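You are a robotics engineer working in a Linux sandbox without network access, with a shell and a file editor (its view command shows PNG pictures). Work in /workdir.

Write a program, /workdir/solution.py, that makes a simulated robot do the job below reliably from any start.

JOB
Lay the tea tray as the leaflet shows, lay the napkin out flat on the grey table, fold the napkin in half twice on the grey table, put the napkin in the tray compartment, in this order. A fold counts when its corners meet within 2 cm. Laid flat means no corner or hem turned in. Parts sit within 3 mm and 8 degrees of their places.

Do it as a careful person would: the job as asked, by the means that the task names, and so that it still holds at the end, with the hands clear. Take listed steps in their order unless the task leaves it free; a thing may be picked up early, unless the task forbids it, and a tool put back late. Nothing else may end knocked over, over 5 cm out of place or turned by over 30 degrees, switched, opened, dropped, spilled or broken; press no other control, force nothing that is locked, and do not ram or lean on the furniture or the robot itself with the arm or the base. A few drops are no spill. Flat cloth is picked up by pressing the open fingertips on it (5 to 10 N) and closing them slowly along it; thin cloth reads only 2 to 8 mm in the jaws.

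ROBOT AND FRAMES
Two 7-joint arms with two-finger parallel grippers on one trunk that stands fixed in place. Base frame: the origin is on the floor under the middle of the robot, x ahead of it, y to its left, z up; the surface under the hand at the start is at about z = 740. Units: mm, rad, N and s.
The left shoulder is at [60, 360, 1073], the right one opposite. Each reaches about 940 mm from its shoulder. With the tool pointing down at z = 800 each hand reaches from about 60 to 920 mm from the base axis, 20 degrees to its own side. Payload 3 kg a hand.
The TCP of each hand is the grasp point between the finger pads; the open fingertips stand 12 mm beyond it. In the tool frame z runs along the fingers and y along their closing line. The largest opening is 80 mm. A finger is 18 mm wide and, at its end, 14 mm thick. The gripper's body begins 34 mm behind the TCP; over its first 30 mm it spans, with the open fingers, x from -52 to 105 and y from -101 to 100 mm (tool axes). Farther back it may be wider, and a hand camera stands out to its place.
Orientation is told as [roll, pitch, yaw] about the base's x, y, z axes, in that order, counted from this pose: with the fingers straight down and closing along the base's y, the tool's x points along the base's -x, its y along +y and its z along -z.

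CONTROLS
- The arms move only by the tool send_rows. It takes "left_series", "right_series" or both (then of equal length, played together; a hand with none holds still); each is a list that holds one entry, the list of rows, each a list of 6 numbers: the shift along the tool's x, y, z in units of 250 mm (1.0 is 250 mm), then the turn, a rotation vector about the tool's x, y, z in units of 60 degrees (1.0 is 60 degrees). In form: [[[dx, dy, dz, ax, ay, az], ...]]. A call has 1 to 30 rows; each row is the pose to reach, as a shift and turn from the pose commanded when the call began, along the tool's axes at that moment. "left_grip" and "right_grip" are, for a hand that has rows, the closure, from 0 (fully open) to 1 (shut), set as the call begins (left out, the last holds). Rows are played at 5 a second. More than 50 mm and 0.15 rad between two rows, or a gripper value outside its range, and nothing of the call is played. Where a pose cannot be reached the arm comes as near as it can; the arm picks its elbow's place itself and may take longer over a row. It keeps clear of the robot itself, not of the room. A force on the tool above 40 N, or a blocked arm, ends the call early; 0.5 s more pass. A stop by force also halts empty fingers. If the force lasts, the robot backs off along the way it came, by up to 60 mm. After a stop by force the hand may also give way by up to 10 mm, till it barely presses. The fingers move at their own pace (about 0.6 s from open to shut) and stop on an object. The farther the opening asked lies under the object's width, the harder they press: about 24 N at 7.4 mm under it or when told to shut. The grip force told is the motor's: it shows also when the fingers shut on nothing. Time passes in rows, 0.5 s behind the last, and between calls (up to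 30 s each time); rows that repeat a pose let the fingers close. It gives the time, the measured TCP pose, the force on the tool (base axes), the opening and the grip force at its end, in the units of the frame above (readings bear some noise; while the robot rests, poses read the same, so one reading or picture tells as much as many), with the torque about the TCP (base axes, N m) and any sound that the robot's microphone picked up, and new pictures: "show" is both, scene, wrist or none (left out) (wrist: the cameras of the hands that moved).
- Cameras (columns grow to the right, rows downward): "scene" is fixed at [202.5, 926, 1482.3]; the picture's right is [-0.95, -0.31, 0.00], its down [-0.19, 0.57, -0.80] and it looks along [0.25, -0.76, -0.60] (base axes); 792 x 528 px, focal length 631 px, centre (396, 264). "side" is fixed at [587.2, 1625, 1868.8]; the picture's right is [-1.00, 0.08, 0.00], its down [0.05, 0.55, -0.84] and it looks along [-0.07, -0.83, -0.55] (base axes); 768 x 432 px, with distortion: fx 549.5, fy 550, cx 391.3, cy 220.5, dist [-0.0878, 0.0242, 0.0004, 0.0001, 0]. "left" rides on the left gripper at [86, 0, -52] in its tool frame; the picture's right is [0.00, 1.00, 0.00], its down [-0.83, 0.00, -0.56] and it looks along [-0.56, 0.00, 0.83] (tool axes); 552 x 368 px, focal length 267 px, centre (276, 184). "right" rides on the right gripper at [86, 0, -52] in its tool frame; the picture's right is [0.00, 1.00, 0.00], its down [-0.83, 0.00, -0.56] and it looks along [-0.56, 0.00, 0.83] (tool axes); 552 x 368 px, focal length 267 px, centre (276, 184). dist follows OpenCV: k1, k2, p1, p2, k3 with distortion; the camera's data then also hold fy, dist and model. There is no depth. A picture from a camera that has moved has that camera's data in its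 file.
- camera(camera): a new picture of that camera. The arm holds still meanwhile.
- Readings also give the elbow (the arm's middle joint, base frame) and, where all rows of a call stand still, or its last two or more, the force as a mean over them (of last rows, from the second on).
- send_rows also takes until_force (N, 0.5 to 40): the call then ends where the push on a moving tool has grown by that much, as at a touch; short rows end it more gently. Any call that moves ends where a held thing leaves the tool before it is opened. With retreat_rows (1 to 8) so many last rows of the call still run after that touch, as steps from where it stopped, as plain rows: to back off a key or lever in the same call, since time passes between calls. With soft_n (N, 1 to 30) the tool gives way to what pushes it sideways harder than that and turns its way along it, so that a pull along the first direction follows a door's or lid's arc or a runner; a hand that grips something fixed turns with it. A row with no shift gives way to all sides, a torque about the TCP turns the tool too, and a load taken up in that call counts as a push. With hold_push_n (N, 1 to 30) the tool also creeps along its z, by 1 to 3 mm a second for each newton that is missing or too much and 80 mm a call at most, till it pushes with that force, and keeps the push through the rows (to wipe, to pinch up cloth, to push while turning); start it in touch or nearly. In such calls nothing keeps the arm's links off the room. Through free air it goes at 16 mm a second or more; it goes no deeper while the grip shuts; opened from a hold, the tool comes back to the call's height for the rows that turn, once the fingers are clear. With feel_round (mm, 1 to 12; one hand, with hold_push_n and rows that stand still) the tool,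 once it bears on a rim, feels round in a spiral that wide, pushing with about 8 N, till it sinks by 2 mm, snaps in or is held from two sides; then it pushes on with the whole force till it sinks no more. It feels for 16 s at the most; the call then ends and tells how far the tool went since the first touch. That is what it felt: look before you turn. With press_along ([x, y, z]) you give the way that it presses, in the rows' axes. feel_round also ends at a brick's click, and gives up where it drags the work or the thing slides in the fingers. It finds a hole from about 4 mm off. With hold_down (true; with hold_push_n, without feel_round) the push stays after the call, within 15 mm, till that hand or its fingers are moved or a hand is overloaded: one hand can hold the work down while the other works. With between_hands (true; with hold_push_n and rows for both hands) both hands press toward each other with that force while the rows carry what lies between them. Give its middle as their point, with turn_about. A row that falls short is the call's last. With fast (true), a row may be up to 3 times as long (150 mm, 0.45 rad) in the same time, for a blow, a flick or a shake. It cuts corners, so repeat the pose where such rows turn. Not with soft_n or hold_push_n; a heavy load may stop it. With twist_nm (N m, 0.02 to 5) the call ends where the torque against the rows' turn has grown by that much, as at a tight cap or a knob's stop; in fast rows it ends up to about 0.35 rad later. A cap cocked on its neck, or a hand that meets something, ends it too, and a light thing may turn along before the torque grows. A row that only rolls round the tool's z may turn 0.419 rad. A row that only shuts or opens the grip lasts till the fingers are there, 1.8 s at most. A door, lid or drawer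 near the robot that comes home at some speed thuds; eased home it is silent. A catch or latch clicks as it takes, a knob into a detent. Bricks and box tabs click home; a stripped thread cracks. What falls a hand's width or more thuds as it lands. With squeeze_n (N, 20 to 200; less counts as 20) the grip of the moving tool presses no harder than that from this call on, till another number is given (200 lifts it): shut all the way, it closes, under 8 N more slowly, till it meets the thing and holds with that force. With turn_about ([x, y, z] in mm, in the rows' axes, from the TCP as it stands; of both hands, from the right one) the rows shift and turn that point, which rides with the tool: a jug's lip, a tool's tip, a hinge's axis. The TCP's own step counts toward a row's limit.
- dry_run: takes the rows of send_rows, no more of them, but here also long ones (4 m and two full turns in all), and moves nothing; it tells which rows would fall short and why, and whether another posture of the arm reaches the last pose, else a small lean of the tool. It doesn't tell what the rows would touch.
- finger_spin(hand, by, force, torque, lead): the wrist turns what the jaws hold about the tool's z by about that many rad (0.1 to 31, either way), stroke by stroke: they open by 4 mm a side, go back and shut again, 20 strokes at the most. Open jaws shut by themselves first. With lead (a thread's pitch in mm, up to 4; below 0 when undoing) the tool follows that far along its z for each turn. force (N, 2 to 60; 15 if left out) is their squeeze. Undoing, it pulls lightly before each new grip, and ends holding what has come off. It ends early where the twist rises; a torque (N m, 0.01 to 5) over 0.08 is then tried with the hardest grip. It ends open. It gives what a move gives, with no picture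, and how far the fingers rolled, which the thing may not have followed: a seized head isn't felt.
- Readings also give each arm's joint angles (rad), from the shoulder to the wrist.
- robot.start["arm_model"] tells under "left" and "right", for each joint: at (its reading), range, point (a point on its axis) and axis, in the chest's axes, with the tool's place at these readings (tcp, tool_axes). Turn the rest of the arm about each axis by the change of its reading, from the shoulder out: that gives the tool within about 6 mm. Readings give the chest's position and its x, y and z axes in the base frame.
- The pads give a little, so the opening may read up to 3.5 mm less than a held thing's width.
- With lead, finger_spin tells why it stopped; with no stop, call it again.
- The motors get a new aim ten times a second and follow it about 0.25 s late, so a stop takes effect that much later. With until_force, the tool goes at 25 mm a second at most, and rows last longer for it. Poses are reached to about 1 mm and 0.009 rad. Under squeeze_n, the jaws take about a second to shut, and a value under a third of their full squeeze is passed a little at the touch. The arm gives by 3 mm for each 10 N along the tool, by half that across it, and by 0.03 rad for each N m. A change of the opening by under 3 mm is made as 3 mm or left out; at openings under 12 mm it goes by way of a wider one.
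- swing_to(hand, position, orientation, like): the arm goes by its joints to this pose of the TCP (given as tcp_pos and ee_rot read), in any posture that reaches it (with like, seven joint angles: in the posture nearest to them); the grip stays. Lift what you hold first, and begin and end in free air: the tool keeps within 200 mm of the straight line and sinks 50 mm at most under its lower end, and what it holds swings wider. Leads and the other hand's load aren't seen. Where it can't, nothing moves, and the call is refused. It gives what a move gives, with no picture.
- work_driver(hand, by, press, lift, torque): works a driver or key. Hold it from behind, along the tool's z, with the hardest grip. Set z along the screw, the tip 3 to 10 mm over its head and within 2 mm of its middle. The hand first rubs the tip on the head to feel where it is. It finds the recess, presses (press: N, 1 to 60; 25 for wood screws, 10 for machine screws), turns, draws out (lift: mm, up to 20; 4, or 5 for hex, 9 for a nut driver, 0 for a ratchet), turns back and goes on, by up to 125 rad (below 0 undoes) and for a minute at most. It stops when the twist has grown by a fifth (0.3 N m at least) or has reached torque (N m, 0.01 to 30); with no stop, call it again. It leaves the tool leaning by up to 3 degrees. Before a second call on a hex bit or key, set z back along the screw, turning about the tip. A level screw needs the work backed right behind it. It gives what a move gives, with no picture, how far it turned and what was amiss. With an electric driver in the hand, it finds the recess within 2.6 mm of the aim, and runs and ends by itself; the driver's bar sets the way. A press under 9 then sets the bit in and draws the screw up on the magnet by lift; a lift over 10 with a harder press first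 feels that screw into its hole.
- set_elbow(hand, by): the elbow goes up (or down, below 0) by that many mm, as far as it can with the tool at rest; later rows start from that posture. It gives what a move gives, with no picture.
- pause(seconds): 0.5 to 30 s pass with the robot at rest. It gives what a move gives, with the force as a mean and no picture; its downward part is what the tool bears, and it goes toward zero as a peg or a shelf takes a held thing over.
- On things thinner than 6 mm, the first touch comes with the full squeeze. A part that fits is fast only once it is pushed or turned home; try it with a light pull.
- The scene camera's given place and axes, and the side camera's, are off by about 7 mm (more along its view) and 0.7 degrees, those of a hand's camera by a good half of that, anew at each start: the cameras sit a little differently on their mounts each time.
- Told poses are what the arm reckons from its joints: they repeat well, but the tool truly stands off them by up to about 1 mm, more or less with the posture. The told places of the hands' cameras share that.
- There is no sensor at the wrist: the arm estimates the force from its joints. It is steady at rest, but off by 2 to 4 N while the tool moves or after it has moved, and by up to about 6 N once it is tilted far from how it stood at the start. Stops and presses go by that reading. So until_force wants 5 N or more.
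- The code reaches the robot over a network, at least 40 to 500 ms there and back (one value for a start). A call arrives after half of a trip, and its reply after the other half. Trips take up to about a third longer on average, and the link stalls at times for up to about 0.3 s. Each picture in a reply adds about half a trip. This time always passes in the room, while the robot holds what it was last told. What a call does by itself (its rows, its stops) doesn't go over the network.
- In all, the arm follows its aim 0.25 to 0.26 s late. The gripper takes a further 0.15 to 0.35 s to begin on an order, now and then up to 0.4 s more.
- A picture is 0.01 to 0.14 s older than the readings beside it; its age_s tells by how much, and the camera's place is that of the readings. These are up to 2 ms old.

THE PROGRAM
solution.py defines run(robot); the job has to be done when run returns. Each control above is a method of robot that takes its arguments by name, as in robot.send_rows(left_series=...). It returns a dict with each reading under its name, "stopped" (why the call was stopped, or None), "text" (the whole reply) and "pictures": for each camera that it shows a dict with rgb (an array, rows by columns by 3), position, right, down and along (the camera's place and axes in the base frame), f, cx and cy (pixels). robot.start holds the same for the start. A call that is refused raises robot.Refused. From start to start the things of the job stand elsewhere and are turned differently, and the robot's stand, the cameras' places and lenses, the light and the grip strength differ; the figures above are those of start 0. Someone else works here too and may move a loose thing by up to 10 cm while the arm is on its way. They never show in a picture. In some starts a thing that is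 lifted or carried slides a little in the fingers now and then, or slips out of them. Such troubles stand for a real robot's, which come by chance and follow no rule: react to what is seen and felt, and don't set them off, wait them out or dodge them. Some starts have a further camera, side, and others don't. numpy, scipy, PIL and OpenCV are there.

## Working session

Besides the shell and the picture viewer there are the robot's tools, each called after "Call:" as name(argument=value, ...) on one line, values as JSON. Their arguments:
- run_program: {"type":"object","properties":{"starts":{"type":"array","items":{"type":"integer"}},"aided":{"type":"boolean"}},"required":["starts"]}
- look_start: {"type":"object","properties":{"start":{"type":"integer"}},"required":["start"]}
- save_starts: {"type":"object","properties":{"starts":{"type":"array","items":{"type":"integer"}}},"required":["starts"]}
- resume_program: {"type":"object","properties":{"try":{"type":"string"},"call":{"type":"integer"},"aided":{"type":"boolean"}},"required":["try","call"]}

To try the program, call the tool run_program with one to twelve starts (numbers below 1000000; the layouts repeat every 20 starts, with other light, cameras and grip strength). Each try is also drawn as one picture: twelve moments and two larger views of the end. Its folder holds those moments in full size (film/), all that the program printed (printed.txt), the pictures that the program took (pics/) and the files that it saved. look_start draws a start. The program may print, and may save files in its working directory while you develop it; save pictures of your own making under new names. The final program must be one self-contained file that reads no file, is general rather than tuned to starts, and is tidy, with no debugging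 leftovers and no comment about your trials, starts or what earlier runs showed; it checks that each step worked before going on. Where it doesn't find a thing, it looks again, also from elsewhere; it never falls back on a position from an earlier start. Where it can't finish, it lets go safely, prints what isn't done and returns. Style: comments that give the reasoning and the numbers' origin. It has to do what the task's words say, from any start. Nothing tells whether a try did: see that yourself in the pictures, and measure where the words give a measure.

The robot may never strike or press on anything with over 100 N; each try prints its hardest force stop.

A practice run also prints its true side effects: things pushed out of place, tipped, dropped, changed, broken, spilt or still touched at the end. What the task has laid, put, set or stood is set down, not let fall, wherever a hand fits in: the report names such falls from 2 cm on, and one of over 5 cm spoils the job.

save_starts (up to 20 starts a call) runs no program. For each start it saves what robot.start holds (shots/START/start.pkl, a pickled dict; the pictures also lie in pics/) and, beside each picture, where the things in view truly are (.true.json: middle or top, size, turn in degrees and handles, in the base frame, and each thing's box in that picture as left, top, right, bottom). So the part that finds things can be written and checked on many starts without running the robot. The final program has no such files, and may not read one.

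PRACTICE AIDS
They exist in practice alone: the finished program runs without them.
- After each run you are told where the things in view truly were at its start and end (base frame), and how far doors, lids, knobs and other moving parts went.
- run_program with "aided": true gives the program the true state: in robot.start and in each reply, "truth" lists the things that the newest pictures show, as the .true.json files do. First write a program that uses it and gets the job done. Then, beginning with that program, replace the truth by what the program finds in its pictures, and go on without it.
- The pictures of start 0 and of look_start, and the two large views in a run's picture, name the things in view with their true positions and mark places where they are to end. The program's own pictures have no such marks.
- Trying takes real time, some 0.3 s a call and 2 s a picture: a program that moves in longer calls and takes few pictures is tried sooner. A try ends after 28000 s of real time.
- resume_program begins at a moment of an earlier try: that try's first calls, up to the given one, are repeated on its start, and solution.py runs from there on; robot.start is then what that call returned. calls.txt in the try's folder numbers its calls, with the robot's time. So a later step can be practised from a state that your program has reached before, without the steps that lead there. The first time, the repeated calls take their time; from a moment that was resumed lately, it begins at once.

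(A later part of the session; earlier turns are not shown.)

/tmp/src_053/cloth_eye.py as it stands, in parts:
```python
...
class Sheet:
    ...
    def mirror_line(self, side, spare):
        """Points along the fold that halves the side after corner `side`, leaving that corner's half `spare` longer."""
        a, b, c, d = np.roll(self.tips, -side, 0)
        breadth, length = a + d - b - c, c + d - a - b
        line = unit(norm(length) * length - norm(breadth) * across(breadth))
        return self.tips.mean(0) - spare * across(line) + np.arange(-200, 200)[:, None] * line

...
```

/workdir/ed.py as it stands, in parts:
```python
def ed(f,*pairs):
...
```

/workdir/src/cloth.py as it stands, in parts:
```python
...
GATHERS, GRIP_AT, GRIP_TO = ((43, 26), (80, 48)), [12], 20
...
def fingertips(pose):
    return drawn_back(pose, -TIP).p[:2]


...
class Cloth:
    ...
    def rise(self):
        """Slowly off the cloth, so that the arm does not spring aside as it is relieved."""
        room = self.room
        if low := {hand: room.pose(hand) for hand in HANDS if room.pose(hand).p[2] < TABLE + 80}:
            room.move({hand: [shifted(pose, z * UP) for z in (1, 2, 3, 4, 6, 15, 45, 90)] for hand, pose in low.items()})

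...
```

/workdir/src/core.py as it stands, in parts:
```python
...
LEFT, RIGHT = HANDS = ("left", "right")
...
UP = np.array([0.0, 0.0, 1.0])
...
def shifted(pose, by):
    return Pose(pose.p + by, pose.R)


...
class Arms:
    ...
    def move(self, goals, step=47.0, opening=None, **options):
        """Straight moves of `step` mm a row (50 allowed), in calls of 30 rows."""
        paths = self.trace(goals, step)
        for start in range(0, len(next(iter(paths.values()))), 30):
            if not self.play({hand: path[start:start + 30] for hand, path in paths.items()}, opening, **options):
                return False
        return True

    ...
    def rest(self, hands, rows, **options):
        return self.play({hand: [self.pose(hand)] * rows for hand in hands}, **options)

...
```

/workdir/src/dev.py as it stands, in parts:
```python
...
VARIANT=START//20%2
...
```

```bash
cd /workdir && cat src/parts.py
```

```text
# ---------------------------------------------------------------- laying the tray

HOVER = 115.0  # from this far above, the camera sees past a held part to its seat
GRASP_GAP, RELEASE_GAP = 14.0, 7.0  # how much wider than a part the jaws are to take it and to let it go


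Held = namedtuple("Held", "hand part width pose")  # the pose is the part's, in the tool frame


def grips(part):
    """For each pitch about the closing line: the pitch, the width between the pads, and the tool's poses in the part's frame."""
    spins = np.radians([0, 15, -15, 30, -30, 180, 165, 195, 150, 210] if part is TEAPOT else np.arange(0, 360, 15))
    for width, height, least, most in part.holds:
        for pitch in np.radians(np.unique(np.outer(range(least, most + 1, 9), (1, -1)))):
            # The pads' middle is 3 mm beyond the TCP.
            yield pitch, width, [drawn_back(Pose(height * UP, attitude(spin, pitch * heading(spin))), 3) for spin in spins]


class TeaSet:
    """Lays the tray. The right hand seats every part; one it cannot take upright is first stood on the table for it."""

    def __init__(self, room):
        self.room = room
        self.held = None

    def lay(self):
        tries, trouble = Counter(), "it would not sit right"
        while part := next((part for part in SEATS if part not in self.room.seated), None):
            tries[part] += 1
            if tries[part] > 14:
                raise Failed(f"the {part.name} is not in its place: {trouble}")
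            try:
                self.advance(part)
            except Failed as failure:
                trouble = str(failure)
                dbg("FAILED", trouble)

    def advance(self, part):
        """Brings the part one move nearer to its seat."""
        room = self.room
        self.put_aside()
        self.find(part)
        self.inspect(RIGHT if room.parts[part].p[1] < LOOKOUT[LEFT].p[1] - HANDS_APART else LEFT, part)
        if room.sits(part, 5, 15) and self.check(part):
            return
        hand, grasp, width, spot = self.plan(part)
        room.go(OTHER[hand], LOOKOUT[OTHER[hand]])
        self.pick(hand, part, grasp, width)
        self.place(spot)
        if spot is None:
            self.check(part)

    def still_held(self):
        if self.held and self.room.width(self.held.hand) < self.held.width - 6:
            self.held = None
        return self.held

    def put_aside(self):
        """Stands a part that is still in a hand on the table."""
        if self.still_held():
            self.place(self.free_spot(self.held.hand, self.room.pose(self.held.hand).p))

    # ------------------------------------------------------------ seeing

    def find(self, part):
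        room = self.room
        room.overview()
        if part not in room.parts:
            room.false_leads = []
        # Fingers, or taller things, may hide it from the lookouts.
        for y, x in itertools.product((450, 130, -200), (600, 400)):
            if part in room.parts:
                return
            hand = LEFT if y > 0 else RIGHT
            room.go(OTHER[hand], LOOKOUT[OTHER[hand]])
            room.find_parts(room.look_round(hand, vec(x, y, TABLE), 280))
        if part not in room.parts:
            raise Failed("it is not to be seen")

    def hide_others(self, views, part):
        """Masks the parts that stand nearer to the camera than this one."""
        middle = apply(self.room.parts[part], part.middle)
        for view, (other, pose) in itertools.product(views, self.room.parts.items()):
            if norm(apply(pose, other.middle) - view.camera.p) < norm(middle - view.camera.p) - 1:
                other.hide(view, pose)
        return views

    def inspect(self, hand, part):
        room = self.room
        middle = apply(room.parts[part], part.middle)
        views = self.hide_others(room.look_round(hand, middle, HOVER + 25), part)
        # From the lookout a disc looks much the same either way up, so all the ways it may lie are tried anew.
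        score, pose = max(settle(views, part, [room.parts.pop(part)], room.ground),
                          recognise(views, part, middle[:2], room.ground), key=first)
        if score < 0.6:
            chart = Chart(middle, vec(150, 150), 3.0)
            score, pose = max((score, pose), find_part(views, part, chart, room.on_table(chart.points), room.ground), key=first)
        dbg("INSPECT", hand, part.name, score, off(part, pose))
        if score < 0.45:
            room.false_leads = room.false_leads[-2:] + [middle]
            raise Failed("it is no longer where it was seen")
        room.parts[part] = pose

    def check(self, part, mm=2.6, degrees=3.5):
        """Measures whether a part sits in its seat. The task allows 3 mm; caught on the seat's rim it tilts by 4 degrees."""
        room = self.room
        views = self.hide_others(room.look_round(RIGHT, apply(room.parts[part], part.middle), HOVER + 35, (-0.6, 0.6)), part)
        free = fit(views, room.parts[part], part.seated_edges, FREE, (9, 5, 3, 2))
        level = fit(views, upright(part, free), part.seated_edges, UPRIGHT, (3, 2))
        free_score, level_score = (likeness(views, pose, part, part.seated_edges) for pose in (free, level))
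        room.parts[part] = level if level_score > 0.85 * free_score else free
        dbg("CHECK", part.name, free_score, level_score, off(part, free), off(part, level), "seat", local(room.seat(part), room.parts[part].p), room.sits(part, mm, degrees))
        room.seated.discard(part)
        if max(free_score, level_score) < 0.45:
            del room.parts[part]
        elif room.sits(part, mm, degrees):
            room.seated.add(part)
        return part in room.seated

    def in_hand(self):
        """Measures the held part anew, as it may have slid between the pads; gives the view and its pose in the tool."""
        if not self.still_held():
            raise Failed("it slipped out of the fingers")
        hand, part, _, held = self.held
        view, found = self.room.look(hand), [(0.25, held)]
        slides = box(np.arange(-8, 9, 2), [0], np.arange(-4, 13, 2)) @ view.tool.R.T
        for swing in (None, 0, 0.2, -0.2, 0.45, -0.45):
            guess = compose(nudged(view.tool, vec(0, 0, 0, 0, swing or 0, 0)), held)
            if swing is not None:
                guess = scan([view], guess, part.edges, slides, over=7)[1]
            pose = fit([view], guess, part.edges, FREE / 3, (8, 4, 3, 2))
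            # Only a knock swings it about the closing line, so that has to fit far better than a slide.
            found.append((likeness([view], pose, part) * (0.55 if swing else 1), compose(inverse(view.tool), pose)))
            if found[-1][0] > 0.65:
                break
        dbg("HELD", part.name, vec(*map(first, found[1:])) * 100, "slid", apply(best_of(found), part.middle) - apply(held, part.middle), off(part, compose(view.tool, best_of(found))))
        self.held = self.held._replace(pose=best_of(found))
        return view, self.held.pose

    # ------------------------------------------------------------ planning

    def merit(self, hand, pose, opening, obstacles):
        """How good a pose is to take or leave a part at; minus infinity if the hand cannot be there."""
        lean, hover = norm(lean_of(-pose.R[:, 2])), drawn_back(pose, HOVER)
        if lean > 1.1 or (ease := min(comfort(hand, pose), comfort(hand, hover))) < 0:
            return -np.inf
        if SIDE[hand] * (pose.p[1] - LOOKOUT[OTHER[hand]].p[1]) < HANDS_APART and arm_gap({**LOOKOUT, hand: hover}, 80) < 60:
            return -np.inf
        corners = hand_corners(pose, opening)
        heights = corners[:, 2] - self.room.ground(corners)  # the first four are the fingertips'
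        room = min(clearance(pose, opening, obstacles), 3 * heights[:4].min(), heights[4:].min() - 2, 16)
        strain = 2 * lean ** 2 + 3 * lean ** 4 + 0.1 * yaw_and_lean(hand, pose)[2]
        return np.sqrt(room) + ease - strain if room > 1 else -np.inf

    def leave_pose(self, held, spot):
        """The best (merit, tool pose) that puts the held part in its seat, or on a spot as nearly upright as the hand can."""
        room, part, tool = self.room, held.part, inverse(held.pose)
        place = room.seat(part) if spot is None else Pose(spot, np.eye(3))
        obstacles = room.obstacles(part, "napkin")
        if spot is None:  # what lies right under the part is its seat, not in the way
            obstacles = obstacles[norm((obstacles - place.p)[:, :2]) > 30]
        spins = [0] if part is TEAPOT and spot is None else np.radians(np.arange(0, 360, 10))
        for tilt in [0] if spot is None else sorted(np.linspace(-np.pi, np.pi, 37), key=abs):
            R = turn(tilt * tool.R[:, 1])
            lying = compose(Pose(at(-R @ part.middle, -(part.points @ R[2]).min()), R), tool)
            poses = [compose(nudged(place, vec(0, 0, 0, 0, 0, spin)), lying) for spin in spins]
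            merit, pose = max(((self.merit(held.hand, pose, held.width + RELEASE_GAP, obstacles), pose) for pose in poses), key=first)
            if merit > -np.inf:
                return merit - 25 * abs(tilt), pose
        return -np.inf, None

    def free_spot(self, hand, near):
        """Level ground with room around it, that this hand and the right one both reach."""
        room = self.room
        spots = room.chart.points[::4, ::4].reshape(-1, 2)
        good = (outside(room.table, TABLE_HALF, spots) < -65) & (abs(outside(room.board, BOARD_HALF, spots)) > 36)
        good &= outside(room.tray, TRAY_HALF, spots) > 0
        for reacher in (hand, RIGHT):
            good &= abs(norm(spots - SHOULDER[reacher][:2]) - 540) < 195
            good &= SIDE[reacher] * (spots[:, 1] - LOOKOUT[OTHER[reacher]].p[1]) > HANDS_APART + 10
        if not good.any():
            raise Failed("there is no room to stand it on the table")
        spots = spots[good]
        room_round = np.minimum(cKDTree(room.obstacles()[:, :2]).query(spots)[0], -outside(room.table, TABLE_HALF, spots))
        spot = spots[np.argmax(np.minimum(room_round, 100) - 0.05 * norm(spots - near[:2]))]
        return at(spot, room.ground(spot))

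    def options(self, part, hand, spot, obstacles):
        """The ways, each with its merit, in which a hand can take the part to a spot."""
        pose = self.room.parts[part]
        if part is not TEAPOT:  # a round part has no front; this way one closing line is level
            pose = Pose(pose.p, tipped(lean_of(pose.R[:, 2])) @ turn(bearing(pose.R[:, 2]) * UP))
        for pitch, width, tools in grips(part):
            leaving = None
            for tool in tools if spot is not None or (pitch == 0 and tilt_of(pose) < 0.6) else []:
                taking = self.merit(hand, compose(pose, tool), min(width + GRASP_GAP, 80), obstacles)
                if taking > -np.inf:
                    if leaving is None or part is TEAPOT:
                        leaving = self.leave_pose(Held(hand, part, width, inverse(tool)), spot)[0]
                    if leaving > -np.inf:
                        yield taking + leaving, (hand, compose(pose, tool), width, spot)

    def plan(self, part):
        """The hand, its pose on the part, the part's width there, and the spot to stand it on (None: its seat)."""
        room = self.room
        for obstacles in (room.obstacles(part), room.obstacles(part, "napkin")):  # at a pinch the napkin gives way
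            for moves in ([(RIGHT, None)], ((hand, self.free_spot(hand, room.parts[part].p)) for hand in HANDS)):
                if options := [option for move in moves for option in self.options(part, *move, obstacles)]:
                    dbg("PLAN", part.name, best_of(options)[::3], max(options, key=first)[0], yaw_and_lean(*best_of(options)[:2]))
                    return best_of(options)
        raise Failed("no hand can take it as it lies")

    # ------------------------------------------------------------ handling

    def pick(self, hand, part, grasp, width):
        room = self.room
        room.go(hand, drawn_back(grasp, HOVER), opening=80)
        # Someone may have moved the part meanwhile: look once more above it, and again round it before closing.
        for back, options in ((50, {"opening": width + GRASP_GAP}), (0, {"until_force": 8}), (0, None)):
            view = self.hide_others([room.look(hand)], part)[0]
            seen = fit([view], room.parts[part], part.edges, vec(3, 3, 0.3, 1e-5, 1e-5, 1e-5), (9, 5, 3))
            dbg("NEAR", back, likeness([view], seen, part), seen.p - room.parts[part].p)
            there = likeness([view], seen, part) > 0.3 and norm(seen.p - room.parts[part].p) < 6
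            if not there or (options and not room.move({hand: [drawn_back(grasp, back)] * 2}, step=30, **options)):
                room.move({hand: drawn_back(grasp, HOVER)}, step=20)
                raise Failed("it is not where the fingers came to take it")
        room.rest([hand], 3, opening=0)
        if abs(room.width(hand) - width + 1) > 4.5:
            room.rest([hand], 2, opening=max(room.width(hand), width) + RELEASE_GAP)
            room.move({hand: drawn_back(grasp, HOVER)}, step=20)
            raise Failed("the fingers did not close on it")
        self.held = Held(hand, part, width, compose(inverse(room.pose(hand)), room.parts.pop(part)))
        room.false_leads = []
        room.move({hand: shifted(drawn_back(room.pose(hand), 25), 15 * UP)}, step=15)

    def place(self, spot):
        """Stands the held part on `spot`, or with None in its seat."""
        room, (hand, part, width, _) = self.room, self.held
        held = self.in_hand()[1]
        goal = self.leave_pose(self.held, spot)[1]
        if goal is None:
            raise Failed("it has shifted too far in the fingers")
        place = compose(goal, held)
        room.go(hand, shifted(goal, (HOVER if spot is None else 40) * UP), load=apply(held, part.points))
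        view, held = self.in_hand()
        if spot is None:
            self.aim(view, part, held)
            place = room.seat(part) if part is TEAPOT else Pose(room.seat(part).p, place.R)
        goal = compose(place, inverse(held))
        # Stop just above the seat's rim, so that the last move is short and hence exact.
        entry = shifted(goal, (12 + (part.pieces[0][:, 2].max() if spot is None else 0)) * UP)
        room.move({hand: [entry] * 2}, step=20)
        if self.still_held():
            room.move({hand: shifted(goal, -6 * UP)}, step=2.5, until_force=6)
        standing = compose(room.pose(hand), held)
        dbg("DOWN", part.name, standing.p - place.p)
        if not self.still_held() or (spot is None and standing.p[2] > place.p[2] + 5.5):
            room.move({hand: shifted(entry, 20 * UP)}, step=15)
            raise Failed("it does not go into its seat" if self.held else "it slipped out of the fingers")
        room.rest([hand], 2, opening=width + RELEASE_GAP)
        self.held, room.parts[part] = None, standing
        room.move({hand: [drawn_back(room.pose(hand), back) for back in (10, 30, 75)]}, step=25)

    def aim(self, view, part, held):
        """Measures the seat in the picture that shows the held part, so that the camera's errors cancel."""
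        room, support = self.room, SEATS[part][0]
        part.hide(view, compose(view.tool, held))
        for other in set(room.parts) - {support} - ({TEAPOT} if support is INFUSER else set()):
            other.hide(view, room.parts[other])
        before, model = (room.tray, tray_edges) if support is None else (room.parts[support], support.seated_edges)
        seen = fit([view], before, model, LEVEL, (7, 4, 2))
        dbg("AIM", agreement([view], seen, model), seen.p - before.p, off(support or "tray", seen))
        if agreement([view], seen, model)[0] < 0.4:
            room.seated.discard(support)
            raise Failed("its seat is no longer where it was seen")
        if support is None:
            room.tray = seen
        else:
            room.parts[support] = seen
```

```bash
cd /workdir && cat ed.py && cat > /tmp/p.py <<'EOF'
from ed import ed
ed('cloth',
'''GATHERS, GRIP_AT, GRIP_TO = ((43, 26), (80, 48)), [12], 20
path0 = lambda paths: fingertips(paths[LEFT][0])
SWEEP = 53
STOPS = []
''','''GATHERS, GRIP_AT = ((43, 29), (54, 22)), 11
SWEEP = {1: 36, 2: 53}
''',
'2: [(-170, 170), (-60, 105), (50, 50), (75, 15)]}','2: [(-190, 170), (-85, 105), (20, 50), (45, 15)]}',
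('        for height in GRIP_AT:','    def rise(self):'),
'''        room.move({hand: [shifted(path[0], GRIP_AT * UP)] * 2 for hand, path in paths.items()})
        room.rest(paths, 4, opening=0)

''',
('        k = 3\n','    def smooth'),
'''        if not room.move({hand: path[3:] for hand, path in paths.items()}, step=20):
            room.move({hand: path[-1] for hand, path in paths.items()}, step=20, until_force=10)

''',
'(36 if number == 1 else SWEEP)','SWEEP[number]',
'''            line = sheet.mirror_line(side, 0)
''','''            line = sheet.mirror_line(side, -1.5 * (number == 2))
''',
'bite = 70 if VARIANT else 64','bite = 68')
EOF
PYTHONPATH=/workdir python3 /tmp/p.py && grep -n "GRIP_AT\|STOPS\|SWEEP\|def rise\|def smooth" src/cloth.py; ./build.sh; python3 mock.py 053_26 2>&1 | tail -5; tail -5 /tmp/m_start26/out.txt | cut -c1-250; cat mock.py | head -40; cat lg.sh bad.sh
```

```text
def ed(f,*pairs):
    p='/workdir/src/'+f+'.py'; s=open(p).read()
    for a,b in zip(pairs[::2],pairs[1::2]):
        if isinstance(a,tuple):
            i=s.index(a[0]); j=s.index(a[1],i) if a[1] else len(s); s=s[:i]+b+s[j:]
        else:
            assert s.count(a)==1,(s.count(a),a); s=s.replace(a,b)
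    open(p,'w').write(s)
8:GATHERS, GRIP_AT = ((43, 29), (54, 22)), 11
9:SWEEP = {1: 36, 2: 53}
154:        room.move({hand: [shifted(path[0], GRIP_AT * UP)] * 2 for hand, path in paths.items()})
157:    def rise(self):
365:    def smooth(self, poses, opening):
404:        sweep = [at(share * SWEEP[number] * self.leads[number], height - LANDING[number][-1][1]) for share, height in ((0.6, 11), (0.85, 4), (1, -1), (1, -1))]
2008 solution.py
Not done: the teapot is not in its place: the tea tray is not to be seen
calls 44 time 47 ok
  #108 camera {'camera': 'left'}    rt46 cpu0.7
  #109 camera {'camera': 'right'}    rt46 
TRAY 0.0103 @[402 -82 740] err[-121.   148.3] y-123.6/1
FAILED the tea tray is not to be seen
GIVEUP the teapot is not in its place: the tea tray is not to be seen
# mock.py RUN_N : smoke test of solution.py with an ideal fake robot that replays the logged pictures
import sys,os,pickle,numpy as np,time
from scipy.spatial.transform import Rotation as Ro
run,n=sys.argv[1].split('_'); L=pickle.load(open(f'/workdir/runs/{run}_start{n}/log.pkl','rb'))
skip=int(sys.argv[2]) if len(sys.argv)>2 else 0
L=[l for l in L if int(l[0].split()[0][1:])>=skip]
os.makedirs('/tmp/m_start'+n,exist_ok=True); os.chdir('/tmp/m_start'+n)
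D=np.diag([-1.,1,-1])
class R:
    class Refused(Exception): pass
    def __init__(s):
        s.st=dict(L[0][1]['state']); s.st={k:v for k,v in s.st.items() if 'reach' not in k}; s.st['stopped']=None; s.start=dict(s.st,truth=L[0][1]['truth']); s.i={}; s.n=0
    def out(s):
        s.n+=1
        if s.n>1500: raise SystemExit('too many calls')
        return dict(s.st,text='')
    def camera(s,camera):
        P=[r for _,r in L if camera in r['pictures']] or [L[0][1]]; k=s.i[camera]=s.i.get(camera,-1)+1; r=P[min(k,len(P)-1)]
        return dict(pictures={camera:list(r['pictures'].values())[0]},truth=r['truth'],stopped=None)
    def swing_to(s,hand,position,orientation,like=None):
        s.st[hand+'_tcp_pos']=position; s.st[hand+'_ee_rot']=orientation; return s.out()
    def pause(s,seconds): return s.out()
    def send_rows(s,**k):
        for h in('left','right'):
            if h+'_series' in k:
                rows=np.array(k[h+'_series'][0]); assert 1<=len(rows)<=30,len(rows)
                assert np.linalg.norm(np.diff(np.vstack([np.zeros(6),rows])[:,:3],axis=0),axis=1).max()*250<=50*(3 if k.get('fast') else 1)
                M=Ro.from_euler('xyz',s.st[h+'_ee_rot']).as_matrix()@D
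                s.st[h+'_tcp_pos']=(s.st[h+'_tcp_pos']+M@rows[-1,:3]*250).tolist()
                s.st[h+'_ee_rot']=Ro.from_matrix(M@Ro.from_rotvec(rows[-1,3:]*np.pi/3).as_matrix()@D).as_euler('xyz').tolist()
                if h+'_grip' in k: s.st[h+'_width']=max(80*(1-k[h+'_grip']),2)
                s.st[h+'_force']=[0,0,k.get('hold_push_n',0)]
        return s.out()
g={}; exec(compile(open('/workdir/solution.py').read(),'/workdir/solution.py','exec'),g); t=time.time(); r=R(); g['run'](r)
o=open('out.txt').read() if os.path.exists('out.txt') else ''; print('calls',r.n,'time %.0f'%(time.time()-t),o[o.index('Traceback'):][-900:] if 'Traceback' in o else 'ok')
#!/bin/bash
# lg.sh RUN_startN [grep pattern]
grep -v '^  #\|   spot' /workdir/runs/$1/out.txt | sed 's/array//g; s/np.float64//g; s/  */ /g; s/\(\.[0-9][0-9]\)[0-9]*/\1/g; s/\[ /[/g' | grep -E "${2:-.}" | cut -c1-${3:-190}
#!/bin/bash
for d in runs/$1_start*; do grep -E "passed its|blocked|reach|FAILED|Error|Failed|REFUSED" $d/out.txt | sed "s/'like': \[[^]]*\]//; s/the force on the tool passed.*/40N/; s/approached as far as the arm can//; s/^/${d#*start}:/" | cut -c1-${2:-230}; done
```

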